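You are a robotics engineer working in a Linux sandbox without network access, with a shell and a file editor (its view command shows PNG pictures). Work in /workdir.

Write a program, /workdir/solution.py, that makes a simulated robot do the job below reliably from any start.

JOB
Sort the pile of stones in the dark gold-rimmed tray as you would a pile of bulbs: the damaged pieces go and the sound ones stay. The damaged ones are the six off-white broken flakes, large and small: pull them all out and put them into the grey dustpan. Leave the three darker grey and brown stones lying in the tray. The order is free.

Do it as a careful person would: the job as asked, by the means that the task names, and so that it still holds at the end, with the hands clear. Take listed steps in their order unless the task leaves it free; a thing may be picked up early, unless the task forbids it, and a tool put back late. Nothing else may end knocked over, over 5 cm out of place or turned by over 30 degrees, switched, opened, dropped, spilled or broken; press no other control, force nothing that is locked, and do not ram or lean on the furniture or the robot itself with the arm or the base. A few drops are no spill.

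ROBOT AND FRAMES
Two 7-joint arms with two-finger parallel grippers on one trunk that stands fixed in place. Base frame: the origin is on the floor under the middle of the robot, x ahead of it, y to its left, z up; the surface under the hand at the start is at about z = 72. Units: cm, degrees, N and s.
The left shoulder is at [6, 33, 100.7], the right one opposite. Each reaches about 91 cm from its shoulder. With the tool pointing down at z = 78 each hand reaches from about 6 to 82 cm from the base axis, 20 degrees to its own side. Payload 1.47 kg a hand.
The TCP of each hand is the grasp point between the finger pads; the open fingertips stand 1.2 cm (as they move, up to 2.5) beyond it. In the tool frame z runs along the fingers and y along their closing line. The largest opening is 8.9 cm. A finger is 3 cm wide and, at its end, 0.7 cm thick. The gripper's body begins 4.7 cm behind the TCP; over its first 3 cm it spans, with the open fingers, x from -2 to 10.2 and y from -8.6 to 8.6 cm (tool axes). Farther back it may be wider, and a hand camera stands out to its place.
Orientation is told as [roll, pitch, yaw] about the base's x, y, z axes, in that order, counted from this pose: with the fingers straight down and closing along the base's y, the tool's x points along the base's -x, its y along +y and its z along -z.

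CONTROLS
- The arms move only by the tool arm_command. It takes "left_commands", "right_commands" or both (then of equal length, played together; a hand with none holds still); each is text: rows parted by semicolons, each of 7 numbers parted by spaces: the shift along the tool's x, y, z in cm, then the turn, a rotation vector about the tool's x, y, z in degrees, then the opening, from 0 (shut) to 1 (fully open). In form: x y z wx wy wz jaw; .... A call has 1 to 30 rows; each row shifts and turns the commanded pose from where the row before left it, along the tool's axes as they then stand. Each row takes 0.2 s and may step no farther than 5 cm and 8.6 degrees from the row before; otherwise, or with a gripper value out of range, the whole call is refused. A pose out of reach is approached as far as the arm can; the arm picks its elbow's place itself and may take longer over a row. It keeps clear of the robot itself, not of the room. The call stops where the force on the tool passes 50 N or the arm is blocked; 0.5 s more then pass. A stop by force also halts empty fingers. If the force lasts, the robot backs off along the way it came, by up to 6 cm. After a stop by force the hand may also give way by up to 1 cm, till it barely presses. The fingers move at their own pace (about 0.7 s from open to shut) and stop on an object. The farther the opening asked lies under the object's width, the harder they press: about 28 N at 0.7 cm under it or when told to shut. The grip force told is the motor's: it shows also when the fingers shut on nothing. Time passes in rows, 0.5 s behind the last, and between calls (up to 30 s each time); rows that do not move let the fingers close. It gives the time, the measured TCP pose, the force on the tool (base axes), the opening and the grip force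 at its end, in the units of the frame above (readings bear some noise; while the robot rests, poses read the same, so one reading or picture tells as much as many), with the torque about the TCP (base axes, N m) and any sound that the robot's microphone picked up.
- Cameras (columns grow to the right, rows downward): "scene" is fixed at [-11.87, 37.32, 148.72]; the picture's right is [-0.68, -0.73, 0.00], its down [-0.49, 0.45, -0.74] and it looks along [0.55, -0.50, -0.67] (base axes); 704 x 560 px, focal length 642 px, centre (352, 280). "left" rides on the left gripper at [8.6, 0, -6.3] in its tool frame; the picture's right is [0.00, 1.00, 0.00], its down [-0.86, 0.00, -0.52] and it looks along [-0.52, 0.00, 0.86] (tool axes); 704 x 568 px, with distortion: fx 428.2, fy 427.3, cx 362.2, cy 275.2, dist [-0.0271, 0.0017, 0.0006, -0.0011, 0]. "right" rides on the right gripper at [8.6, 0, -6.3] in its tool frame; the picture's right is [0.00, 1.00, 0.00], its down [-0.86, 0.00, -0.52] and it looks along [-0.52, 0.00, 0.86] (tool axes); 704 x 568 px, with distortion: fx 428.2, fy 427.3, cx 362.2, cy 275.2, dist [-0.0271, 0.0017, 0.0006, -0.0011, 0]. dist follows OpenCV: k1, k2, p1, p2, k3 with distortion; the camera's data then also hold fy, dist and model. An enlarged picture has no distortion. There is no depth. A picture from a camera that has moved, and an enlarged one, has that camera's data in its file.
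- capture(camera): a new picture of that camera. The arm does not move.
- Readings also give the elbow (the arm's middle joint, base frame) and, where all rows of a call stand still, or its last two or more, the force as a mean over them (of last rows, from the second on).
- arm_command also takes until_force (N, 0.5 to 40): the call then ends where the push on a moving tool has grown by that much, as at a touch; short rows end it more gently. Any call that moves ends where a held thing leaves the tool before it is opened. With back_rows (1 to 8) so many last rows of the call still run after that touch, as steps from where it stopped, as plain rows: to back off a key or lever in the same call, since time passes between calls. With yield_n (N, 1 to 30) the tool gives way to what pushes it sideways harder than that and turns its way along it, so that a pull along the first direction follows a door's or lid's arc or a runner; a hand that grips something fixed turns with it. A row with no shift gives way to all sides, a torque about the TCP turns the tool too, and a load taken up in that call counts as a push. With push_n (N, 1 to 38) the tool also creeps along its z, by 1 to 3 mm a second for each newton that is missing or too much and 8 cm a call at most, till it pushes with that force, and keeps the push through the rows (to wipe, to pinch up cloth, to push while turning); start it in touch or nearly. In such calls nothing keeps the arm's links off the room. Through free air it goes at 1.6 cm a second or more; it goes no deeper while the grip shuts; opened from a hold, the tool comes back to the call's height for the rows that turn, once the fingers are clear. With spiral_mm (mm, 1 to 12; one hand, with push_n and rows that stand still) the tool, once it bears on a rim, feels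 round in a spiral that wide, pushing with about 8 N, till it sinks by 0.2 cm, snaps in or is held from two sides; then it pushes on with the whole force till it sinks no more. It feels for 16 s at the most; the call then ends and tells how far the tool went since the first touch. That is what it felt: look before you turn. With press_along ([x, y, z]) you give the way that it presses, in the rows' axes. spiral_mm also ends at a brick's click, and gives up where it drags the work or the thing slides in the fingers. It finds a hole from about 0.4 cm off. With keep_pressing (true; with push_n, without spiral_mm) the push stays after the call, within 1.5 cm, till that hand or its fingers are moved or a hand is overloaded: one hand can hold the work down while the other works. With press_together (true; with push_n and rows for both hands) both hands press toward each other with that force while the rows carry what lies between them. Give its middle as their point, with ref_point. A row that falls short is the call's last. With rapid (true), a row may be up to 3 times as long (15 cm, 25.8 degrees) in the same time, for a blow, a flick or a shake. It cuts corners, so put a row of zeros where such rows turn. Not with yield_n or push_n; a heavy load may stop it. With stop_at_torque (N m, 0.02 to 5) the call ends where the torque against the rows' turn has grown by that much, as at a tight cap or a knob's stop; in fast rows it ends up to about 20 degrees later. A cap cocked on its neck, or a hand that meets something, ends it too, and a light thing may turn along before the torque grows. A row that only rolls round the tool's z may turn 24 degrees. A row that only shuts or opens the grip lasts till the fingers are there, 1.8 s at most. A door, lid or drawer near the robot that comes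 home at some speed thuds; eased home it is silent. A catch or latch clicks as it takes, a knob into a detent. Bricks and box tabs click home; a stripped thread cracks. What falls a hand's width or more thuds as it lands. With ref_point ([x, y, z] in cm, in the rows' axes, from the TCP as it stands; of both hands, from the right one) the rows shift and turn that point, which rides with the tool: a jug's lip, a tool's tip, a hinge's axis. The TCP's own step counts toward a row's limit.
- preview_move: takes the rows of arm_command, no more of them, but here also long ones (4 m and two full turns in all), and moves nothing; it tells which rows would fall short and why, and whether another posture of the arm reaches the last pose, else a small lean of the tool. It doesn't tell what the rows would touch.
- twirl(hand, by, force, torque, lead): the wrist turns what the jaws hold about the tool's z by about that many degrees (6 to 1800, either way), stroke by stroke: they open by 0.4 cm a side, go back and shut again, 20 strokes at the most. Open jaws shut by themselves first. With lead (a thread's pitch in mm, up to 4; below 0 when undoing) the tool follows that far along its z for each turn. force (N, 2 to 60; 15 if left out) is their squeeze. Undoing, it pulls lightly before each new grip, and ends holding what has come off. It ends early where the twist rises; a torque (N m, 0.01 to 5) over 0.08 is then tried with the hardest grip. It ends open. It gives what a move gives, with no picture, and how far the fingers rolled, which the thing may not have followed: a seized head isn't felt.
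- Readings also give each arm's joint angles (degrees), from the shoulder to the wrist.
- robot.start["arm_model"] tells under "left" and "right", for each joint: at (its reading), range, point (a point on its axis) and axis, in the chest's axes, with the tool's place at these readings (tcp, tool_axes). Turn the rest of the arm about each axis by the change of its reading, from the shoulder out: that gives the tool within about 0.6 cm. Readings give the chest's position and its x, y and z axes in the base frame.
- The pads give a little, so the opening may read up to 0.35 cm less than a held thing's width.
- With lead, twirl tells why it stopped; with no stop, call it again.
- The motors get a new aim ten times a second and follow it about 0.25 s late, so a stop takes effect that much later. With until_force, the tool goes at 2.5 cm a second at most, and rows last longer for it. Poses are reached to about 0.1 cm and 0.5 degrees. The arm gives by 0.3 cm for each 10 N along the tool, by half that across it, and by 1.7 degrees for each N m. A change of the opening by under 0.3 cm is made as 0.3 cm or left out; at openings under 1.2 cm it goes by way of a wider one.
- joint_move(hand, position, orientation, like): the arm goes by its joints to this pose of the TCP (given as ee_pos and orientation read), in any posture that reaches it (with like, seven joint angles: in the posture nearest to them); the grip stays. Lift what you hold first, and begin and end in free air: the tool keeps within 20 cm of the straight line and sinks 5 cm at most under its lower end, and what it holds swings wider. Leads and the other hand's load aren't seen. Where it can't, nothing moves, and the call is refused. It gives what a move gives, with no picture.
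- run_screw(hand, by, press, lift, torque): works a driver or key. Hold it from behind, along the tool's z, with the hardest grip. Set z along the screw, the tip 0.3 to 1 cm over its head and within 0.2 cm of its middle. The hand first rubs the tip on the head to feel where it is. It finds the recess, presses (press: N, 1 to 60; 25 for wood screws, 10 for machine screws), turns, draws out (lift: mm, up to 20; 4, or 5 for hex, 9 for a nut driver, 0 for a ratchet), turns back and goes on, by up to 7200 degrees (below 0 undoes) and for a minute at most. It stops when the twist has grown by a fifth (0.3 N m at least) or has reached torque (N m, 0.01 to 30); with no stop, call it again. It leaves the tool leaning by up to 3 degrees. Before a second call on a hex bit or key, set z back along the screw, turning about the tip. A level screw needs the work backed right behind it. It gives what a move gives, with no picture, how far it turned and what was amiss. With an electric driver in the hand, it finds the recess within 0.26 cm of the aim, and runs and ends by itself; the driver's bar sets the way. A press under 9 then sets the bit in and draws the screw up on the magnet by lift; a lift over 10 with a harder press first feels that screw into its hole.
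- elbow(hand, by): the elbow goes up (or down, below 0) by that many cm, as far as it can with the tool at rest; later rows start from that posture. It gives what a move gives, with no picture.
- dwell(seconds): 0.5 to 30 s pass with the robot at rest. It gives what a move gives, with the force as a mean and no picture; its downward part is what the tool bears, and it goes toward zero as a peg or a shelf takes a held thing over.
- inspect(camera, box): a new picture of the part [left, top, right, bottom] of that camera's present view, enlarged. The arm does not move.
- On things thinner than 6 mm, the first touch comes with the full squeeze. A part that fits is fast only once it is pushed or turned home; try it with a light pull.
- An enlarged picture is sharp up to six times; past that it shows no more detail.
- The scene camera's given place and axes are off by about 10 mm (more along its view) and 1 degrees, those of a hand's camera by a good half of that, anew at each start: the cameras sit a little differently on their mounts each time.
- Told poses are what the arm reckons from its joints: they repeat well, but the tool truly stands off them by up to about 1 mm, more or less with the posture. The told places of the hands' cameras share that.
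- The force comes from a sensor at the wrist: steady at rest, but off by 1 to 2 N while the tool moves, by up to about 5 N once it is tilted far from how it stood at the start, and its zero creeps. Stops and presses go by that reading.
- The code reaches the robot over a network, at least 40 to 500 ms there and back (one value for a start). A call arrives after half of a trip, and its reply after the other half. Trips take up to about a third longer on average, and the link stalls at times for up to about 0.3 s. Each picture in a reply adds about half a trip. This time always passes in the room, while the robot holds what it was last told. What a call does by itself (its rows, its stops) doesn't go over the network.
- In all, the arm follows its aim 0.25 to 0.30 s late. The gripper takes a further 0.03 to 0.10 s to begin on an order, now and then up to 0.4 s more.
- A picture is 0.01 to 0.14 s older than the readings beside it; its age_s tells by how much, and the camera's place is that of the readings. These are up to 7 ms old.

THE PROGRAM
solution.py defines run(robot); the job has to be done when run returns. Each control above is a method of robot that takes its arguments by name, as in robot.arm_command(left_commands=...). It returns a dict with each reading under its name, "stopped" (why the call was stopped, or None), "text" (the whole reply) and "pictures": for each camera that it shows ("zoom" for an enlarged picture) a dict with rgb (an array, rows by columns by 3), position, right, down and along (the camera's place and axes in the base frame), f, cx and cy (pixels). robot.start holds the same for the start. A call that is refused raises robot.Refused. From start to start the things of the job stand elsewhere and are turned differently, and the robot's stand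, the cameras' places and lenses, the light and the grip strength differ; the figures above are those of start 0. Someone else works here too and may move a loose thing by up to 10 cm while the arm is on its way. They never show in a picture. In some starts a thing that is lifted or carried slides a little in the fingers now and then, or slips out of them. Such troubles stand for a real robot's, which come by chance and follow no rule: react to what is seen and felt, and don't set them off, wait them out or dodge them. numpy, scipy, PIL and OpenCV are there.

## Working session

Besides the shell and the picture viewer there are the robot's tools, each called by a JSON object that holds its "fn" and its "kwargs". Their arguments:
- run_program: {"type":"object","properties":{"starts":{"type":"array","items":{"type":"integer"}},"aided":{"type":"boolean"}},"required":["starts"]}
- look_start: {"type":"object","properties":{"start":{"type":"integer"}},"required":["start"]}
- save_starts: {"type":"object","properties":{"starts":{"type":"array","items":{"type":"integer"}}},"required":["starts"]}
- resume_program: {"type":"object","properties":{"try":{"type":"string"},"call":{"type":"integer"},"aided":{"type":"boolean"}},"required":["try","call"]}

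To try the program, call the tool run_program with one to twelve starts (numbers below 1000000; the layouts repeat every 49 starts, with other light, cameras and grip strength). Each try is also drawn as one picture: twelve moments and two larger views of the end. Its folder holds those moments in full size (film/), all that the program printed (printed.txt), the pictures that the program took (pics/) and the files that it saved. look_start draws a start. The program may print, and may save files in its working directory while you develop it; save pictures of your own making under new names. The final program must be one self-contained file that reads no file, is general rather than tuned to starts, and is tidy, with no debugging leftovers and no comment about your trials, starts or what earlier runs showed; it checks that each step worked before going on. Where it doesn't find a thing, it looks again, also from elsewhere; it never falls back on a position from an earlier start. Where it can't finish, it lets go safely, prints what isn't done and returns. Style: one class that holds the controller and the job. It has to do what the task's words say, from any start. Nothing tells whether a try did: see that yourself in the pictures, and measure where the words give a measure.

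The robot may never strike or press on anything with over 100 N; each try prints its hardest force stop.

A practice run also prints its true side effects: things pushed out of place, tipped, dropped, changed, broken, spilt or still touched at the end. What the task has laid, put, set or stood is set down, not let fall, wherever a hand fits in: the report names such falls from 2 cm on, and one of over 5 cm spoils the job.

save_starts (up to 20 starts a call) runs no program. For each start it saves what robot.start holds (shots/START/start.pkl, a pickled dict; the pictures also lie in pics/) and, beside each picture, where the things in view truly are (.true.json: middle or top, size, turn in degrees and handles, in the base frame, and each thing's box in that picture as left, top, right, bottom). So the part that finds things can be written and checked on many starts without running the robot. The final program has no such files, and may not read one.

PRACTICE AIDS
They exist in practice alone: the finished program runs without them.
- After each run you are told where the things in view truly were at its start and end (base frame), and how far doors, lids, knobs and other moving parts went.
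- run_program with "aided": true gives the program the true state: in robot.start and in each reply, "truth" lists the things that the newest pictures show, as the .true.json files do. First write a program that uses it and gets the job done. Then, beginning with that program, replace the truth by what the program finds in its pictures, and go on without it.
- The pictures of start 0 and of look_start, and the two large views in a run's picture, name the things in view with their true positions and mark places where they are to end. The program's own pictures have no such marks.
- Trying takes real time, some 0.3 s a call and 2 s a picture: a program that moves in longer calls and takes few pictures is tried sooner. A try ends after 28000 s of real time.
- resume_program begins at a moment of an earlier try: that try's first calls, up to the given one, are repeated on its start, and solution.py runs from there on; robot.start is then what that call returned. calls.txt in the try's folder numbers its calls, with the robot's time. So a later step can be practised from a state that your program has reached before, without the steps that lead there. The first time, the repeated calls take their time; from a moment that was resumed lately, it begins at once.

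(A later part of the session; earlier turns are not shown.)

```bash
cd /workdir && wc -l dev/main.py && sed -n 1,520p dev/main.py
```

```text
885 dev/main.py
"""Move the six off-white flakes from the gold-rimmed tray into the dustpan.

Lengths are cm in the base frame. A pose of the hand is (x, y, z, yaw, lean x, lean y), the lean
being the horizontal part of the tool's backward direction per unit of height. A place of the
tray or the pan is (x, y, yaw). A flake is its girdle: the closed 3-D line round its widest part.
"""
from itertools import combinations
from types import SimpleNamespace

import cv2
import numpy as np
from scipy import ndimage
from scipy.optimize import least_squares
from scipy.spatial import ConvexHull, cKDTree
from scipy.spatial.transform import Rotation

FLAKES = 6
SMALLEST, LARGEST = 3.0, 60.0             # area of a flake's outline
CELL = 0.125                              # of the maps
TABLE = 72.0
CARRY = TABLE + 5.3                       # underside of a carried flake: over rim and pan walls
TRAVEL = TABLE + 18.0

SHOULDER = np.array([6.0, -33.0, 100.7])
ARM, HAND, WRIST_OFFSET = 63.0, 24.7, 7.6
MAX_GAP, FINGER_WIDTH, FINGER_THICKNESS = 8.89, 3.0, 0.7
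LEAST_BITE, FULL_BITE = 0.15, 0.6         # depth of the fingertips under a girdle
GOOD_GRIP, NO_WAY = 0.1, -5.0             # scores of plans
PROPPED, PERCHED = 1.2, 1.7               # mean height of a girdle when a flake leans or lies on a stone
ALL_SIDES = (-150, -90, -30, 30, 90, 150)
LEFT_REST = (27.0, 49.0, 112.0, 0.0, 0.0, 0.0)

# The tray's inside: radius against height over the table.
TRAY_R = (10.3, 11.15, 12.2, 12.7, 13.2, 13.65, 14.13, 16.1)
TRAY_H = (1.1, 1.27, 1.47, 1.59, 1.81, 2.16, 2.61, 4.2)
TRAY_FLOOR = TABLE + TRAY_H[0]
RING_RADIUS, RING_SPACING = 7.79, 0.41
# The pan, from the middle of its floor, with x toward the lip.
PAN_HALF, LIP_END, HANDLE_END = np.array([8.5, 12.0]), 12.8, -21.0
PAN_FLOOR, PAN_WALL, HANDLE_TOP = 0.3, 4.6, 6.4


# ---------------------------------------------------------------- geometry

def turn(yaw):
    cos, sin = np.cos(np.radians(yaw)), np.sin(np.radians(yaw))
    return np.array([[cos, -sin, 0], [sin, cos, 0], [0, 0, 1]])


def circle(count):
    angle = np.arange(count) * 2 * np.pi / count
    return np.c_[np.cos(angle), np.sin(angle)]


def lattice(*axes):
    return np.stack(np.meshgrid(*axes, indexing="ij"), -1)


def at_height(xy, z):
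    return np.concatenate([xy, np.full(xy.shape[:-1] + (1,), z)], -1)


def to_base(place, xy):
    return xy @ turn(place[2])[:2, :2].T + place[:2]


def to_local(place, xy):
    return (xy - place[:2]) @ turn(place[2])[:2, :2]


def bearing(point):
    """Direction from the right shoulder to a point, in degrees."""
    return np.degrees(np.arctan2(point[1] - SHOULDER[1], point[0] - SHOULDER[0]))


def wrist_yaw(yaw, point, period):
    """The equivalent yaw that lies nearest to the middle of the right wrist's range."""
    middle = bearing(point) - 180
    return middle + (yaw - middle + period / 2) % period - period / 2


def tilt(lean):
    size = np.hypot(*lean) + 1e-12
    return Rotation.from_rotvec(np.array([-lean[1], lean[0], 0]) * np.arctan(size) / size).as_matrix()


def tool_axes(pose):
    return tilt(pose[4:]) @ turn(pose[3]) @ np.diag([-1.0, 1.0, -1.0])


def backed(pose, distance):
    """The pose drawn back along the fingers."""
    return np.r_[pose[:3] - distance * tool_axes(pose)[:, 2], pose[3:]]


def in_reach(position, lean):
    """Whether the right hand can be at a position with a lean (or with each of many)."""
    back = at_height(lean, 1.0)
    back /= np.linalg.norm(back, axis=-1, keepdims=True)
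    span = position + HAND * back - SHOULDER
    return np.hypot(np.linalg.norm(np.cross(span, back), axis=-1) - WRIST_OFFSET, (span * back).sum(-1)) < ARM


def tip_length(gap):
    """How far the fingertips stand beyond the TCP; they swing on an arc."""
    return np.sqrt(5.5 ** 2 - (gap / 2 - 0.93) ** 2) - 2.95


def finger_points(gap, margin=0.0):
    """Points on the ends and the sloping backs of both fingers: the tool's x and y, and the height over the tips."""
    half, thick = FINGER_WIDTH / 2 + margin, FINGER_THICKNESS + margin
    profile = ((0, 0), (thick / 2, 0), (thick, 0), (thick + 0.9, 2.0), (thick + 1.8, 4.0))
    return np.array([(x, side * (gap / 2 + y), height)
                     for x in np.linspace(-half, half, 7) for side in (-1, 1) for y, height in profile])


def pan_height(xy):
    """The height of the pan over the table, at points in its own frame."""
    x, y = xy[..., 0], np.abs(xy[..., 1])
    body = (x > -PAN_HALF[0] - 0.8) & (x < LIP_END) & (y < PAN_HALF[1] + 0.6)
    wall = (x < -PAN_HALF[0] + 0.4) | (y > PAN_HALF[1] - 0.4)
    handle = (x > HANDLE_END - 0.5) & (x < -PAN_HALF[0]) & (y < 1.6)
    return np.where(body, np.where(wall, np.interp(x, (-5, LIP_END), (PAN_WALL, 1)), PAN_FLOOR), HANDLE_TOP * handle)


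def outside(polygon, xy):
    """Signed distance of points from the sides of a polygon's convex hull."""
    sides = ConvexHull(polygon[:, :2]).equations
    return (xy @ sides[:, :2].T + sides[:, 2]).max(-1)


# ---------------------------------------------------------------- pictures

def make_view(picture, mount):
    """A picture with its lens, its usable pixels and a (shared) correction of its camera's mount."""
    rgb = cv2.GaussianBlur(picture["rgb"].astype(np.float32), (0, 0), 0.7)
    usable = np.zeros(rgb.shape[:2], np.float32)
    usable[2:-2, 2:-2] = 1
    lens = np.array([[picture["f"], 0, picture["cx"]],
                     [0, picture.get("fy", picture["f"]), picture["cy"]], [0, 0, 1.0]])
    return SimpleNamespace(
        rgb=rgb, usable=usable, lens=lens, dist=np.array(picture.get("dist", np.zeros(5)), float),
        position=np.array(picture["position"]), mount=mount,
        axes=np.stack([picture["right"], picture["down"], picture["along"]], 1))


def project(view, points, mount=None):
    mount = view.mount if mount is None else mount
    local = ((points - view.position) @ view.axes - mount[:3]) @ Rotation.from_rotvec(mount[3:]).as_matrix()
    x, y = (local[..., i] / np.maximum(local[..., 2], 0.1) for i in (0, 1))
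    k1, k2, p1, p2, k3 = view.dist
    r = np.minimum(x * x + y * y, 3)
    gain = 1 + r * (k1 + r * (k2 + r * k3))
    x, y = x * gain + 2 * p1 * x * y + p2 * (r + 2 * x * x), y * gain + p1 * (r + 2 * y * y) + 2 * p2 * x * y
    return np.stack([x, y], -1) * view.lens.diagonal()[:2] + view.lens[:2, 2]


def sample(image, pixels):
    """An image's values at any array of pixels; zero outside it."""
    count = pixels.size // 2
    values = cv2.remap(image, np.resize(np.float32(pixels), (count // 512 + 1, 512, 2)), None, cv2.INTER_LINEAR)
    return np.concatenate(values)[:count].reshape(pixels.shape[:-1] + image.shape[2:])


def cover(view, points):
    """Mask of the pixels that the convex hull of some points covers."""
    mask = np.zeros(view.usable.shape, np.uint8)
    pixels = np.rint(project(view, points)).clip(-5000, 5000).astype(np.int32)
    return cv2.fillConvexPoly(mask, cv2.convexHull(pixels), 1) > 0


# ---------------------------------------------------------------- finding the tray and the pan

BRIGHTER, WARMER = 0, 1


def tray_pattern(blur):
    """Contrasts that mark the tray: (height, kind, full contrast, weight, points, than points)."""
    ring, rim, top = circle(36), TRAY_R[-1] - 0.05, TRAY_H[-1] - 0.1
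    return [(top, WARMER, 0.25, 1.0, ring * (rim - min(blur, 0.5)), ring * (rim + blur)),
            (top, WARMER, 0.25, 0.5, ring * (rim - 0.45), ring * (rim - 1.8)),
            (top, BRIGHTER, 0.5, 0.5, ring * (rim + 1.5), ring * (rim - 1.8))]


def pan_pattern(blur):
    """Contrasts that mark the pan: its dark lip, and its cold grey body and handle."""
    def across(x):
        return np.c_[np.full(10, x), np.linspace(-10.5, 10.5, 10)]

    def sides(xs, y):
        return lattice(xs, (-y, y)).reshape(-1, 2)

    front, side = PAN_HALF
    lip, body, handle = (9.6, 10.6, 11.6), (-4.0, 1.0, 6.0), (-19.0, -15.5, -12.0)
    return [(PAN_FLOOR, BRIGHTER, 0.5, 1.0, across(LIP_END + blur), across(LIP_END - blur)),
            (PAN_FLOOR, BRIGHTER, 0.5, 1.0, across(front - blur), across(front + blur)),
            (PAN_FLOOR, BRIGHTER, 0.5, 1.0, sides(lip, side + blur), sides(lip, side - blur)),
            (PAN_FLOOR, WARMER, 0.1, 0.7, across(LIP_END + 2), across(front - 1)),
            (PAN_FLOOR, WARMER, 0.1, 0.5, across(LIP_END + 2), across(lip[1])),
            (PAN_WALL, WARMER, 0.1, 0.7, sides(body, side + 3), sides(body, side - 1.5)),
            (PAN_WALL, WARMER, 0.1, 0.5, sides(handle, 3.0), sides(handle, 0.0))]


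def match(views, pattern, middle, span, step, yaws):
    """The place near middle where the views show the pattern best, and its score (1 at most)."""
    pad, count = int(22 / step), [int(s / step) for s in span]
    plane = lattice(*[middle[i] + step * np.arange(-count[i] - pad, count[i] + pad + 1) for i in (0, 1)])
    layers = {}
    for height in {contrast[0] for contrast in pattern}:
        pixels = [project(view, at_height(plane, TABLE + height)) for view in views]
        level = np.log(np.array([sample(view.rgb, p) for view, p in zip(views, pixels)]) + 8)
        seen = np.array([sample(view.usable, p) for view, p in zip(views, pixels)])
        layers[height] = np.array([level[..., 1], level[..., 0] - level[..., 2], seen])
    results = []
    for yaw in yaws:
        score = 0
        for height, kind, full, weight, *points in pattern:
            total = number = 0
            for pair in zip(*[np.rint(p @ turn(yaw)[:2, :2].T / step).astype(int) + pad for p in points]):
                a, b = (layers[height][..., i:i + 2 * count[0] + 1, j:j + 2 * count[1] + 1] for i, j in pair)
                seen = a[2] * b[2] > 0.99
                total += (np.tanh(1.5 * (a[kind] - b[kind]) / full) * seen).sum(0)
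                number += seen.sum(0)
            score += weight * total / np.maximum(number, 0.8 * len(points[0]))
        i, j = np.unravel_index(score.argmax(), score.shape)
        results.append((np.r_[plane[i + pad, j + pad], yaw], score[i, j] / sum(c[3] for c in pattern)))
    return max(results, key=lambda result: result[1])


def locate(views, pattern, middle=(52, 0), span=(30, 62)):
    """Match a pattern coarsely over a stretch of the table, then finely."""
    turns = pattern is pan_pattern
    place, score = match(views, pattern(1.2), middle, span, 1.0 if turns else 0.5, range(0, 360, 8) if turns else [0])
    fine = place[2] + np.arange(-6, 7, 1.5) if turns else [0]
    return match(views, pattern(0.5 if turns else 0.25), place, (2, 2), 0.25 if turns else 0.1, fine)[0], score


def floor_rings(view, tray, step=0.05):
    """Pixels of twelve points on the outermost of the rings painted on the tray's floor."""
    span = np.arange(-220, 221) * step
    grey = np.log(sample(view.rgb.mean(2), project(view, at_height(lattice(span, span) + tray[:2], TRAY_FLOOR))) + 10)
    lines = (cv2.GaussianBlur(grey, (0, 0), 1) - cv2.GaussianBlur(grey, (0, 0), 2.5)).clip(-0.02, 0.02)
    radius = np.linalg.norm(lattice(span[50:-50], span[50:-50]), axis=-1)
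    fits = []
    for scale in np.arange(0.95, 1.05, 0.004):
        phase = (RING_RADIUS - radius / scale) / RING_SPACING
        rings = np.cos(2 * np.pi * phase) * (np.abs(phase - 1.5) < 2)
        _, score, _, (j, i) = cv2.minMaxLoc(cv2.matchTemplate(lines, np.float32(rings), cv2.TM_CCORR))
        fits.append((score, scale, (i - 50) * step, (j - 50) * step))
    _, scale, *shift = max(fits)
    return project(view, at_height(tray[:2] + shift + scale * RING_RADIUS * circle(12), TRAY_FLOOR))


def calibrate(views, tray):
    """The camera's mount correction and the tray's middle with which all views agree on the rings."""
    seen = [floor_rings(view, tray) for view in views]

    def misfit(x):
        ring = at_height(x[6:] + RING_RADIUS * circle(12), TRAY_FLOOR)
        errors = [(project(view, ring, x[:6]) - pixels).ravel() for view, pixels in zip(views, seen)]
        return np.concatenate(errors + [x[:3] / 0.4, x[3:6] / 0.007])

    best = least_squares(misfit, np.r_[np.zeros(6), tray[:2]], loss="soft_l1", x_scale="jac").x
    return best[:6], best[6:]


# ---------------------------------------------------------------- finding flakes

def against_table(view, tray):
    """A view's colours as multiples of the colour of the table round the tray."""
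    around = at_height(np.array([tray[:2] + radius * circle(90) for radius in (18, 19, 20, 21)]), TABLE + 4)
    pixels = project(view, around)
    return view.rgb / np.median(sample(view.rgb, pixels)[sample(view.usable, pixels) > 0.99], 0)


def paleness_in_tray(view, colours):
    """The blue level, in which flakes stand out most from the tray, with glare and gold put down."""
    blue = colours[..., 2]
    coldness = blue / (colours[..., 0] + 0.01)
    foreign = (blue > 2.1) | (coldness < 0.75) | ((coldness > 1.12) & (view.rgb[..., 0] < 245))
    return np.where(foreign, np.minimum(blue, 0.9), blue)


def paleness_on_table(view):
    """Brightness in warm light, as a multiple of the picture's usual level."""
    level = view.rgb / np.median(view.rgb[view.usable > 0], 0)
    return level[..., 0]


def gather(views, images, space):
    """What each view's image shows at the points of a space, and where it shows anything."""
    values, seen = [], []
    for view, image in zip(views, images):
        pixels = project(view, space)
        values.append(sample(image, pixels))
        seen.append(sample(view.usable, pixels) > 0.99)
    return np.array(values), np.array(seen)


def matt_ground(views, colours, space):
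    """Where something lies in the tray: unlike the mirror under it, it looks alike from all sides."""
    values, seen = gather(views, [np.log(image + 0.08) for image in colours], space)
    count, seen = seen.sum(0), seen[..., None]
    error = values - (values * seen).sum(0) / np.float32(np.maximum(count, 1))[..., None]
    alike = (count == count.max()) & (np.ptp(error[..., 1], axis=0) < 0.3)
    error = (error - np.median(error[:, alike], 1)[:, None, None, None]) * seen
    spread = np.ptp(error[..., 1], axis=0) + 2 * np.ptp(error[..., 0] - error[..., 2], axis=0)
    spread = np.where(count > 2, spread * np.interp(count, (3, 4, 6), (1.7, 1.3, 1)), 0.5)
    return ndimage.gaussian_filter(spread, (0.7, 0.7, 0)).min(2) < 0.33


def disc(radius):
    span = np.arange(-int(radius / CELL), int(radius / CELL) + 1) * CELL
    return np.linalg.norm(lattice(span, span), axis=-1) <= radius


def stone_cells(matt, plan, flakes):
    """The cells under the stones: broad matt patches, which go on convexly beneath flakes."""
    hidden = np.any([outside(flake[::3], plan) < 0.5 for flake in flakes], 0)
    matt = ndimage.binary_opening(ndimage.binary_closing(matt, disc(0.2)), disc(0.25))
    labels, count = ndimage.label(ndimage.binary_opening(matt, disc(0.75)))
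    stones = np.zeros_like(matt)
    for i in range(count):
        patch = ndimage.binary_dilation(labels == i + 1, iterations=12, mask=matt)
        stones |= patch | (hidden & (outside(plan[patch], plan) < 0))
    return stones


def area(points):
    return cv2.contourArea(cv2.convexHull(np.float32(points[:, :2])))


def parted(body):
    """A body cut into convex pieces, since flakes that touch are seen as one."""
    plan = np.unique(body[:, :2], axis=0)
    best, cut = 0.85 * area(plan), None
    for direction in circle(24)[:12]:
        extent = plan @ direction
        for limit in np.percentile(extent, np.arange(12, 90, 4)):
            sizes = area(plan[extent <= limit]), area(plan[extent >= limit])
            if sum(sizes) < best and min(sizes) > SMALLEST:
                best, cut = sum(sizes), body[:, :2] @ direction < limit
    return [body] if cut is None else parted(body[cut]) + parted(body[~cut])


def pale_bodies(views, maps, space, possible, level):
    """Clumps of those points of a space that look pale in every view."""
    values, seen = gather(views, maps, space)
    values = np.sort(np.where(seen, values, np.inf), 0)
    solid = possible & np.isfinite(values[2]) & (values[0] + values[1] > 2 * level)
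    labels, count = ndimage.label(ndimage.binary_opening(solid, np.ones((3, 3, 2))))
    bodies = [space[labels == i + 1] for i in range(count)]
    return [part for body in bodies if area(body) > SMALLEST / 2 for part in parted(body)]


def silhouette(view, pale, body):
    """Pixels of the pale patch that a body lies in, or None where it is not wholly in view."""
    if sample(view.usable, project(view, body)).min() < 0.99:
        return None
    core = cover(view, body)
    scale = view.lens[0, 0] / ((body.mean(0) - view.position) @ view.axes[:, 2])
    distance = cv2.distanceTransform(np.uint8(~core), cv2.DIST_L2, 3) / scale
    level = np.median(pale[core])
    around = pale[(distance > 0.3) & (distance < 0.8) & (pale < 0.75 * level)]
    ground = np.percentile(around, 80) if len(around) else 0.6 * level
    patch = (pale > max(0.75 * ground + 0.25 * level, 0.55 * level)) & (distance < 0.9)
    labels, _ = ndimage.label(cv2.morphologyEx(np.uint8(patch), cv2.MORPH_OPEN, np.ones((3, 3))))
    votes = np.bincount(labels[core], minlength=2)[1:]
    return np.argwhere(labels == votes.argmax() + 1)[:, ::-1] if votes.any() else None


def girdle(views, maps, body):
    """Carve a body by its silhouettes and trace the widest line round it."""
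    space = lattice(*[np.arange(low - 0.8, high + 0.8, 0.08) for low, high in zip(body.min(0), body.max(0))])
    space = space.reshape(-1, 3)
    for view, pale in zip(views, maps):
        patch = silhouette(view, pale, body)
        if patch is not None:
            mask = cv2.fillConvexPoly(np.zeros(pale.shape, np.uint8), cv2.convexHull(patch.astype(np.int32)), 1)
            column, row = np.rint(project(view, space)).astype(int).T
            space = space[mask[row.clip(0, len(mask) - 1), column.clip(0, mask.shape[1] - 1)] > 0]
    if len(space) < len(body):
        space = body
    sights = np.array([body.mean(0) - view.position for view in views])
    sights = -sights[:, :2] / sights[:, 2:]
    corners = []
    for direction in circle(36):
        extent = space[:, :2] @ direction
        slanted = extent + space[:, 2] * min(0.25, (sights @ direction).max() - 0.15)
        corner = space[extent > extent.max() - 0.06, :2].mean(0) + 0.12 * direction
        corners.append(np.r_[corner, space[slanted > slanted.max() - 0.06, 2].mean()])
    corners = np.array(corners + corners[:1])
    length = np.r_[0, np.cumsum(np.linalg.norm(np.diff(corners[:, :2], axis=0), axis=1))]
    return np.array([np.interp(np.arange(0, length[-1], 0.1), length, c) for c in corners.T]).T


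def still_shows(view, flake):
    """Whether a view has an even patch with a distinct edge where a flake was measured."""
    outward = np.cross(np.roll(flake, -3, 0) - np.roll(flake, 3, 0), (0, 0, 1))
    outward /= np.linalg.norm(outward, axis=1, keepdims=True)
    inner, outer = (np.log(sample(view.rgb.mean(2), project(view, flake + d * outward)) + 5) for d in (-0.45, 0.4))
    return np.mean((np.abs(inner - np.median(inner)) < 0.3) & (np.abs(inner - outer) > 0.1)) > 0.72


# ---------------------------------------------------------------- planning

def doubt(failures, middle, yaw):
    """What it counts against a way of touching a flake that much the same has failed there before."""
    return sum(0.25 * np.cos(np.radians(yaw - place[2])) ** 8
               for place in failures if np.linalg.norm(middle[:2] - place[:2]) < 1.0)


def contacts(local, offset):
    """Where pads that close along y meet a flake, and how badly (radians) its sides slant there."""
    across = np.abs(local[:, 0] - offset) - FINGER_WIDTH / 2
    points, spans, slant = [], [], 0.0
    for side in (-1, 1):
        extent = side * local[:, 1]
        farthest = extent[across < -0.2].max()
        touching = local[(across < -0.2) & (extent > farthest - 0.12)]
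        points.append([touching[:, 0].mean(), side * farthest, touching[:, 2].mean()])
        spans.append(touching[:, 0])
        slant += (extent[across < 0.3].max() - farthest) / 0.5
    shear = max(0, spans[0].min() - spans[1].max(), spans[1].min() - spans[0].max())
    return np.array(points), slant + shear / (points[1][1] - points[0][1] + 0.5)


def plan_grip(flake, ground, misses=()):
    """The best way to take a flake: across it, on sides that face each other, the tips well under its girdle."""
    middle = np.r_[flake[:, :2].mean(0), 0]
    narrowest = np.ptp(flake[:, :2] @ circle(48).T, axis=0).min()
    leans = lattice(*[np.linspace(-0.3, 0.3, 19)] * 2).reshape(-1, 2)
    beyond = ~in_reach(flake.mean(0) + 8 * at_height(leans, 1.0), leans)
    best = SimpleNamespace(score=NO_WAY)
    for yaw in wrist_yaw(np.arange(0, 180, 7.5), middle, 180):
        local, slopes = (flake - middle) @ turn(yaw), leans @ turn(yaw)[:2, :2]
        for offset in np.linspace(-1.2, 1.2, 7):
            points, slant = contacts(local, offset)
            width = points[1, 1] - points[0, 1]
            cost = (0.3 * max(width / narrowest - 1, 0) + 0.4 * slant + 0.08 * abs(points[:, 0].mean())
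                    + 0.05 * abs(offset) + doubt(misses, middle, yaw))
            if width > MAX_GAP - 0.7 or FULL_BITE - cost < best.score:
                continue
            centre = np.array([offset, points[:, 1].mean()])
            place = np.r_[to_base(np.r_[middle[:2], yaw], centre), yaw]
            fingers = finger_points(width + 0.4, 0.1)
            lowest = (ground(to_base(place, fingers[:, :2])) - fingers[:, 2] + slopes @ fingers[:, :2].T).max(1)
            holds = points[:, 2] + slopes @ (points[:, :2] - centre).T
            bite = holds.min(1) - lowest
            score = (np.minimum(bite, FULL_BITE) - 0.4 * np.ptp(holds, axis=1) - np.abs(slopes) @ (1.0, 0.5)
                     - cost + 2 * NO_WAY * (beyond | (bite < LEAST_BITE)))
            i = score.argmax()
            if score[i] > best.score:
                best = SimpleNamespace(score=score[i], level=np.r_[place[:2], holds[i].mean(), yaw, leans[i]],
                                       opening=min(width + 0.5 + 0.4 * width / narrowest, MAX_GAP), width=width)
    return best


def plan_rake(flake, floor, ground, tried):
    """The stroke of one finger after which a flake that is hemmed in or propped up is best to take."""
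    middle, edge = flake[:, :2].mean(0), flake[::3, :2]
    best = SimpleNamespace(score=NO_WAY)
    for heading in range(0, 360, 15):
        yaw, ahead = wrist_yaw(heading + 90, middle, 180), turn(heading)[:2, 0]
        rear = contacts((flake - np.r_[middle, 0]) @ turn(heading - 90), 0)[0][0]
        opening = min(((edge - middle) @ ahead).max() - rear[1] + 0.8, MAX_GAP)
        centre = middle + (rear[1] - 0.15 + opening / 2) * ahead
        fingers = finger_points(opening)
        hind, fore = (fingers[:, 1] < 0) & (fingers[:, 2] == 0), fingers[:, 1] > 0
        for length in (1.0, 1.6, 2.5, 4.5):
            steps = np.linspace(0, length, 10)[:, None, None] * ahead
            track = to_base(np.r_[centre, heading - 90], fingers[:, :2]) + steps
            heights, lowest = ground(track) - fingers[:, 2], floor(track[:, hind]).max(1)
            slope = (heights[:, fore].max(1) - lowest).max() / (opening + 2 * FINGER_THICKNESS)
            stones = np.c_[heights[:, hind].max(1) - lowest, ground(edge + steps) - floor(edge + steps)]
            climb = (stones - np.minimum.accumulate(stones)).max()
            if climb > 0.6 or abs(slope) > 0.36 or lowest[0] > rear[2] + 0.3:
                break
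            start = np.r_[centre, heights[0, hind].max() + slope * opening / 2, yaw, -slope * ahead]
            moved = flake[:, :2] + length * ahead
            score = (plan_grip(np.c_[moved, floor(moved) + 0.7], ground).score - 0.3 * stones[-1, 1:].max()
                     - length * (0.02 + 0.05 * abs(rear[0]) + 0.1 * stones[:, 0].mean()) - doubt(tried, middle, yaw))
            if score > best.score and in_reach(backed(start, 8)[:3], start[4:]):
                best = SimpleNamespace(score=score, start=start, opening=opening, way=(length + 0.15) * ahead)
    return best


class Unfinished(Exception):
    """The job cannot go on."""


class FlakeSorter:
    """Controls the right arm and does the job with it."""

    def __init__(self, robot):
        self.robot = robot
        self.state = robot.start
        self.opening = MAX_GAP
        self.mount = np.zeros(6)
        self.tray = self.pan = None
        self.pan_in_scene = None  # where the scene camera saw the pan when the hand's camera found it, and how well
        self.flakes = []          # measured, and not in the pan
        self.laid = []            # outlines of the flakes in the pan, in its frame
        self.plan = None          # x and y of the cells of a map round the flakes
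        self.stones = None        # the cells that stones lie on
        self.felt = None          # the heights at which the fingers came down on them
        self.misses = []          # places of grips that did not hold
        self.raked = []           # places of the strokes that were made
        self.gone = []            # places where a flake was not seen again from close by
        self.slips = []           # places where a flake left the fingers

    # ------------------------------------------------------------ moving

    def pose(self, hand="right"):
        position = self.state[hand + "_ee_pos"]
        axes = Rotation.from_euler("xyz", self.state[hand + "_orientation"], degrees=True).as_matrix()
        lean = axes[:2, 2] / axes[2, 2]
        level = tilt(lean).T @ axes
        yaw = np.degrees(np.arctan2(level[1, 0], level[0, 0]))
        return np.r_[position, wrist_yaw(yaw, position, 360) if hand == "right" else yaw, lean]
```

```bash
cd /workdir && sed -n 520,1100p dev/main.py
```

```text
        return np.r_[position, wrist_yaw(yaw, position, 360) if hand == "right" else yaw, lean]

    def gap(self):
        return self.state["right_finger_gap"]

    def holding(self):
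        return self.gap() > 0.6 and self.state["right_grasp_force"] > 5

    def move(self, goal, opening=None, step=4.5, hand="right", **options):
        """Go straight to a pose, easing in and out. Tells whether the hand got there unstopped."""
        if opening is not None:
            self.opening = min(opening, MAX_GAP)
        start = self.pose(hand)
        way = goal - start
        angle = np.hypot(way[3], np.degrees(np.hypot(*way[4:])))
        count = int(max(np.linalg.norm(way[:3]) / step, angle / 7.5)) + 1
        pace = np.r_[0, np.convolve(np.ones(count), np.ones(3))]
        poses = start + np.outer(np.cumsum(pace) / pace.sum(), way)
        rows = []
        for a, b in zip(poses, poses[1:]):
            spin = Rotation.from_matrix(tool_axes(a).T @ tool_axes(b)).as_rotvec(degrees=True)
            rows.append(" ".join(f"{v:.4f}" for v in (*(b - a)[:3] @ tool_axes(a), *spin, self.opening / MAX_GAP)))
        for first in range(0, len(rows), 30):
            self.state = self.robot.arm_command(**{hand + "_commands": ";".join(rows[first:first + 30])}, **options)
            if self.state["stopped"]:
                return False
        return np.linalg.norm((self.pose(hand) - goal)[:3]) < 0.7

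    def rise(self, height, **options):
        pose = self.pose()
        return pose[2] > height - 0.3 or self.move(np.r_[pose[:2], height, pose[3:]], **options)

    def feel(self, distance):
        """Advance along the fingers till they touch something; tells whether they did."""
        self.move(backed(self.pose(), -distance), step=0.2, until_force=2.0)
        return bool(self.state["stopped"])

    def raise_elbow(self):
        """Bring the right arm to its elbow-up posture, in which the wrist has its whole range."""
        joints = self.state["right_joint angles"]
        if abs(joints[2]) < 30 and abs(joints[0] - bearing(self.pose())) < 25:
            return
        self.rise(TRAVEL + 6)
        pose = self.pose()
        aim = bearing(pose)
        yaw = np.clip(pose[3], aim - 330, aim - 30)
        position = at_height(to_base(np.r_[SHOULDER[:2], aim], np.array([50.0, 0])), TRAVEL + 10)
        try:
            self.state = self.robot.joint_move(hand="right", position=position.tolist(), orientation=[0, 0, yaw],
                                               like=[aim, 6, 0, 108, 0, 66, aim - 180 - yaw])
        except self.robot.Refused:
            self.state = self.robot.elbow(hand="right", by=20)

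    # ------------------------------------------------------------ looking

    def look(self):
        """A view from the right hand, without the pixels that its fingers hide."""
        view = make_view(self.robot.capture(camera="right")["pictures"]["right"], self.mount)
        pose, gap = self.pose(), self.gap()
        tip = tip_length(gap) + 0.4
        finger = np.array([(x, gap / 2 + y, z) for x in (-2.1, 2.1)
                           for y, z in ((-0.5, tip), (1.3, tip), (-0.5, -4.7), (5.5, -4.7), (3.5, tip - 4))])
        for side in (-1, 1):
            view.usable[cover(view, pose[:3] + finger * (1, side, 1) @ tool_axes(pose).T)] = 0
        return view

    def look_scene(self):
        return make_view(self.robot.capture(camera="scene")["pictures"]["scene"], np.zeros(6))

    def look_round(self, middle, sides, height=23.0):
        """Views of a spot from several sides (degrees from the side away from the shoulder)."""
        self.rise(TRAVEL)
        self.raise_elbow()
        here = self.pose()
        views = []
        for side in sorted(sides, reverse=bool(here[3] > bearing(here) - 180)):
            yaw = bearing(middle) - 180 + side
            span = to_base(np.r_[middle[:2], yaw], np.array([7 - 0.53 * height, 0])) - SHOULDER[:2]
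            outward = span / np.linalg.norm(span)
            pose = np.r_[SHOULDER[:2] + outward * np.clip(np.linalg.norm(span), 28, 72), TABLE + height, yaw, 0, 0]
            while not in_reach(pose[:3], pose[4:]):
                pose -= np.r_[0.2 * outward, 0, 0, 0.02 * outward]
            self.move(pose, None if self.holding() else MAX_GAP)
            views.append(self.look())
        return views

    def find(self, name, pattern, guess, sides, height, least):
        """The place of the tray or the pan, and views of it; looks from elsewhere where it isn't seen."""
        for attempt in range(5):
            if guess is None:
                wide = [self.look_scene()]
                if attempt > 1:
                    wide = [self.look_round(spot, (0,), 38)[0] for spot in ((45, -42), (48, -18), (42, 8))]
                guess = locate(wide, pattern)[0]
            views = self.look_round(guess, sides, height)
            place, score = locate(views, pattern, guess, (16, 16))
            if score > least and np.linalg.norm((place - guess)[:2]) < 6:
                return place, views
            guess = place if score > least else None
        raise Unfinished(f"the {name} was not found")

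    def find_pan(self):
        self.pan = self.find("dustpan", pan_pattern, self.pan, (-90, 90), 32, 0.5)[0]
        self.pan_in_scene = match([self.look_scene()], pan_pattern(1.0), self.pan, (5, 5), 0.5, self.pan[2:])

    def pan_has_moved(self):
        (place, score), views = self.pan_in_scene, [self.look_scene()]
        there, near = (match(views, pan_pattern(1.0), place, (span, span), 0.5, place[2:])[1] for span in (0.5, 11))
        return there < max(near - 0.1, 0.4 * score)

    def map_space(self, middle, bottom):
        """Begin a new map round a spot, and give the points of the space over it."""
        span = np.arange(-15.5, 15.5, CELL)
        space = lattice(middle[0] + span, middle[1] + span, bottom + np.arange(0.1, 3.6, 0.2))
        self.plan = space[:, :, 0, :2]
        self.felt = np.zeros(space.shape[:2])
        self.stones = np.zeros(space.shape[:2], bool)
        return space

    def measure(self, views, maps, space, region, level):
        """The flakes in a region of the map."""
        possible = region[..., None] & (space[..., 2] > self.floor(self.plan)[..., None])
        flakes = [girdle(views, maps, body) for body in pale_bodies(views, maps, space, possible, level)]
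        for flake in flakes:
            flake[:, 2] = np.clip(self.floor(flake[:, :2]) + 0.45, flake[:, 2], flake[:, 2] + 0.4)
        return [flake for flake in flakes if SMALLEST < area(flake) < LARGEST]

    def survey_tray(self):
        """Find the tray, calibrate the hand's camera on it, and measure the flakes and stones in it."""
        self.tray, views = self.find("tray", tray_pattern, self.tray, ALL_SIDES, 23, 0.25)
        self.mount[:], self.tray[:2] = calibrate(views, self.tray)
        space = self.map_space(self.tray, TRAY_FLOOR)
        inside = np.linalg.norm(self.plan - self.tray[:2], axis=-1) < 15.4
        colours = [against_table(view, self.tray) for view in views]
        maps = [paleness_in_tray(view, image) for view, image in zip(views, colours)]
        self.flakes = self.measure(views, maps, space, inside, 1.08)
        for view in views:
            for flake in self.flakes:
                view.usable[cover(view, np.r_[flake + (0, 0, 0.25), flake - (0, 0, 0.6)])] = 0
        self.stones = stone_cells(matt_ground(views, colours, space[:, :, 1:12]) & inside, self.plan, self.flakes)

    def survey_table(self, spot):
        """Measure the flakes that lie astray round a spot. Gives the outlines of those seen in the pan."""
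        views = self.look_round(spot, ALL_SIDES, 23)
        space = self.map_space(spot, TABLE)
        beside = np.linalg.norm(self.plan - self.tray[:2], axis=-1) > 15
        self.flakes = []
        return []

    # ------------------------------------------------------------ picking

    def floor(self, xy):
        """The height of the tray, the pan or the table."""
        radius = np.linalg.norm(xy - self.tray[:2], axis=-1)
        height = np.interp(radius, TRAY_R, TRAY_H) * (radius < TRAY_R[-1] + 0.3)
        if self.pan is not None and radius.max() > TRAY_R[-1]:
            height = np.maximum(height, pan_height(to_local(self.pan, xy)))
        return TABLE + height

    def raised(self, flake):
        return np.mean(flake[:, 2] - self.floor(flake[:, :2]))

    def ground(self, flake):
        """A function of x and y that tells how high things stand round a flake."""
        inward = (ndimage.distance_transform_edt(self.stones) - ndimage.distance_transform_edt(~self.stones)) * CELL
        profile = (-1.1, 0.6, 0.8, 1.1) if self.raised(flake) > PERCHED else (-1.1, 0.8, 1.4, 1.6)
        height = np.maximum(self.felt, TRAY_FLOOR + np.interp(inward, (-0.45, -0.15, 0.4, 1.2), profile))
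        for other in self.flakes:
            if other is not flake:
                height[outside(other[::3], self.plan) < 0.15] = other[:, 2].max() + 0.3
        height = np.float32(height.T)
        return lambda xy: np.maximum(self.floor(xy), sample(height, (xy - self.plan[0, 0]) / CELL))

    def hover(self, flake, tips, opening):
        """Bring the fingertips over a pose, and tell whether the flake still lies as it was measured."""
        self.rise(TRAVEL - 4, step=2)
        self.raise_elbow()
        self.move(backed(tips, tip_length(opening) + 7), opening)
        place = np.r_[flake[:, :2].mean(0), tips[3]]
        confirmed = any(np.linalg.norm((place - other)[:2]) < 0.4 for other in self.gone[-1:])
        if confirmed or still_shows(self.look(), flake):
            return True
        self.gone.append(place)
        return False

    def land(self, tips, depth):
        """Bring the fingertips down to a pose and on by some depth, or till they touch."""
        pose = backed(tips, tip_length(self.gap()))
        if self.pose()[2] < pose[2] + 2 or self.move(backed(pose, 1.8), step=0.5, until_force=4.0):
            self.move(backed(pose, -depth), step=0.2, until_force=2.0)

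    def seat_fingers(self, grip):
        """Bring the fingers down round a flake, and close up to it. Where they land too high, note what they felt."""
        self.land(grip.level, 0.9)
        if backed(self.pose(), -tip_length(self.gap()))[2] < grip.level[2] + 0.5:
            self.move(backed(self.pose(), 0.25), grip.width + 0.25)
            self.land(grip.level, 0.9)
        tips = backed(self.pose(), -tip_length(self.gap()))
        if tips[2] < grip.level[2]:
            return True
        x, y = np.moveaxis(np.abs(to_local(tips[[0, 1, 3]], self.plan)), -1, 0)
        under = (x < FINGER_WIDTH / 2 + 0.3) & (np.abs(y - (self.gap() + FINGER_THICKNESS) / 2) < 0.7)
        if (under & self.stones).any():
            under &= self.stones
        self.felt[under] = tips[2] - (self.plan[under] - tips[:2]) @ tips[4:]
        self.move(backed(self.pose(), 0.3), grip.opening)
        return False

    def rake(self, stroke):
        """Draw a finger lightly over the ground, so that it drops behind a flake and takes it along."""
        self.land(stroke.start, 1.8)
        self.move(self.pose() + np.r_[stroke.way, 0, 0, 0, 0], step=0.07, push_n=2.0)

    def pinch(self, grip):
        """Shut the seated fingers and lift a little. Gives the pose the flake was taken in, if it is held."""
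        pose = backed(self.pose(), max(0, tip_length(grip.width) - tip_length(self.gap()) - 0.05))
        self.move(pose, grip.width - 0.3)
        self.move(pose, 0)
        pose, gap = self.pose(), self.gap()
        if self.holding() and gap < grip.width + 0.6:
            if self.move(backed(pose, 1.5), step=0.5) and self.holding() and gap - self.gap() < 0.3:
                return pose
            if self.holding():
                self.feel(1.5)
        self.move(self.pose(), grip.opening)
        return None

    def pick(self, flake):
        """Take a flake up, or else rake it to where it can be taken. Gives the pose it was taken in, or None."""
        middle = flake[:, :2].mean(0)
        for _ in range(3):
            ground = self.ground(flake)
            grip = plan_grip(flake, ground, self.misses)
            promise = grip.score - (PROPPED < self.raised(flake) < PERCHED)
            if promise < GOOD_GRIP:
                stroke = plan_rake(flake, self.floor, ground, self.raked)
                if stroke.score > max(promise + 0.1, NO_WAY):
                    if self.hover(flake, stroke.start, stroke.opening):
                        self.rake(stroke)
                        self.raked.append(np.r_[middle, stroke.start[3]])
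                    break
            if grip.score == NO_WAY or not self.hover(flake, grip.level, grip.opening):
                break
            if self.seat_fingers(grip):
                taken = self.pinch(grip)
                if taken is not None:
                    return taken
                self.misses.append(np.r_[middle, grip.level[3]])
                break
            self.move(backed(self.pose(), 3), step=1)
        self.move(backed(self.pose(), 3), step=1)
        return None

    # ------------------------------------------------------------ placing

    def plan_spot(self, outline, taken):
        """A pose over the pan where the held flake and the opening fingers have room."""
        step = 0.25
        floor = lattice(*[np.arange(-half - 8, half + 8, step) for half in PAN_HALF])
        walls = (PAN_HALF - np.abs(floor)).min(-1)
        free = np.min([outside(other, floor) for other in self.laid] + [walls + 9], 0)
        knuckle_room = np.interp(floor[..., 0], (-3, 8), (1.5, 0.3))
        body = np.concatenate([outline.mean(0) + size * (outline[::4] - outline.mean(0)) for size in (0.3, 0.65, 1)])
        fingers = finger_points(self.gap() + 0.8)
        parts = ((body, np.minimum(free, 3 * walls - 2.5)),
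                 (fingers[fingers[:, 2] == 0, :2], np.minimum(free + 0.4, 3 * (walls - knuckle_room) - 1.4)))
        spots = floor[::2, ::2][walls[::2, ::2] > 2.4]
        options = []
        for yaw in wrist_yaw(self.pan[2] + np.arange(0, 360, 15), self.pan, 360):
            if abs(yaw - bearing(self.pan) + 180) > 130:
                continue
            spin = turn(yaw - self.pan[2])[:2, :2].T
            room = np.min([sample(np.float32(clear.T), (spots[:, None] + points @ spin - floor[0, 0]) / step).min(1)
                           for points, clear in parts], 0)
            score = 20 * np.minimum(room, 0.7) - spots[:, 0] + 0.7 * np.abs(spots[:, 1])
            for i in np.argsort(-score)[:20]:
                lean = turn(yaw - taken[3])[:2, :2] @ taken[4:]
                options.append((score[i], np.r_[to_base(self.pan, spots[i]), self.pose()[2], yaw, lean]))
        options.sort(key=lambda option: -option[0])
        return next((pose for _, pose in options if in_reach(pose[:3], pose[4:])), options[0][1])

    def carry(self, outline, taken, hang):
        """Carry the held flake low to a free spot over the pan. Tells whether it is still held there."""
        start, goal = self.pose(), self.plan_spot(outline, taken)
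        handle = to_base(self.pan, np.linspace((HANDLE_END, 0), (-PAN_HALF[0], 0), 10))
        goal[2] = CARRY + hang
        if cKDTree(handle).query(np.linspace(start[:2], goal[:2], 40))[0].min() < np.abs(outline).max() + 3:
            goal[2] = TABLE + HANDLE_TOP + 1 + hang
        self.rise(goal[2], step=1)
        if self.holding():
            self.move(goal, step=2.5)
        return self.holding()

    def deliver(self, flake, taken):
        """Set the held flake down on the floor of the pan. Tells whether it got there."""
        outline = to_local(taken[[0, 1, 3]], flake[:, :2])
        hang = max(taken[2] - flake[:, 2].min() + 0.4, tip_length(self.gap()))
        for allowance in (1.1, 1.1, 1.8, 1.8, 3.0):
            if not self.carry(outline, taken, hang):
                return False
            if self.pan_has_moved():
                self.find_pan()
                if not self.carry(outline, taken, hang):
                    return False
            pose = self.pose()
            self.move(np.r_[pose[:2], TABLE + hang - 1.5, pose[3:]], step=0.3, until_force=2.0)
            if not self.holding():
                return False
            pose = self.pose()
            self.laid.append(to_local(self.pan, to_base(pose[[0, 1, 3]], outline)))
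            excess = pose[2] - hang - TABLE - PAN_FLOOR
            if excess < allowance:
                self.let_go()
                return True
            if excess > 2.5:
                self.find_pan()
        raise Unfinished("no free spot was found in the dustpan")

    def let_go(self):
        self.move(backed(self.pose(), 0.1), self.gap() + 0.9)
        self.rise(TRAVEL - 4, step=2)

    # ------------------------------------------------------------ the job

    def search(self):
        """Look for flakes in the tray, then round the pan and along the way. Tells whether any are left."""
        self.survey_tray()
        if self.flakes:
            return True
        self.find_pan()
        self.laid = self.survey_table(self.pan)
        for spot in self.slips:
            self.survey_table(spot)
        return False

    def sort(self):
        self.move(np.array(LEFT_REST), hand="left")
        for _ in range(30):
            if not self.flakes and not self.search():
                return
            if self.pan is None:
                self.find_pan()
            flake = max(self.flakes, key=len)
            rest = [other for other in self.flakes if other is not flake]
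            taken = self.pick(flake)
            self.flakes = []
            if taken is not None:
                if self.deliver(flake, taken):
                    self.flakes = rest
                else:
                    self.slips.append(self.pose()[:2])
        raise Unfinished("some flakes could not be gripped")

    def run(self):
        try:
            self.sort()
        except (Unfinished, self.robot.Refused) as reason:
            print(f"Not all six flakes are known to be in the dustpan: {reason}.")
            if self.holding():
                self.move(self.pose() * (1, 1, 0, 1, 1, 1) + (0, 0, TABLE, 0, 0, 0), step=0.5, until_force=2.0)
                self.let_go()
        self.rise(TRAVEL + 10)


def run(robot):
    FlakeSorter(robot).run()
```

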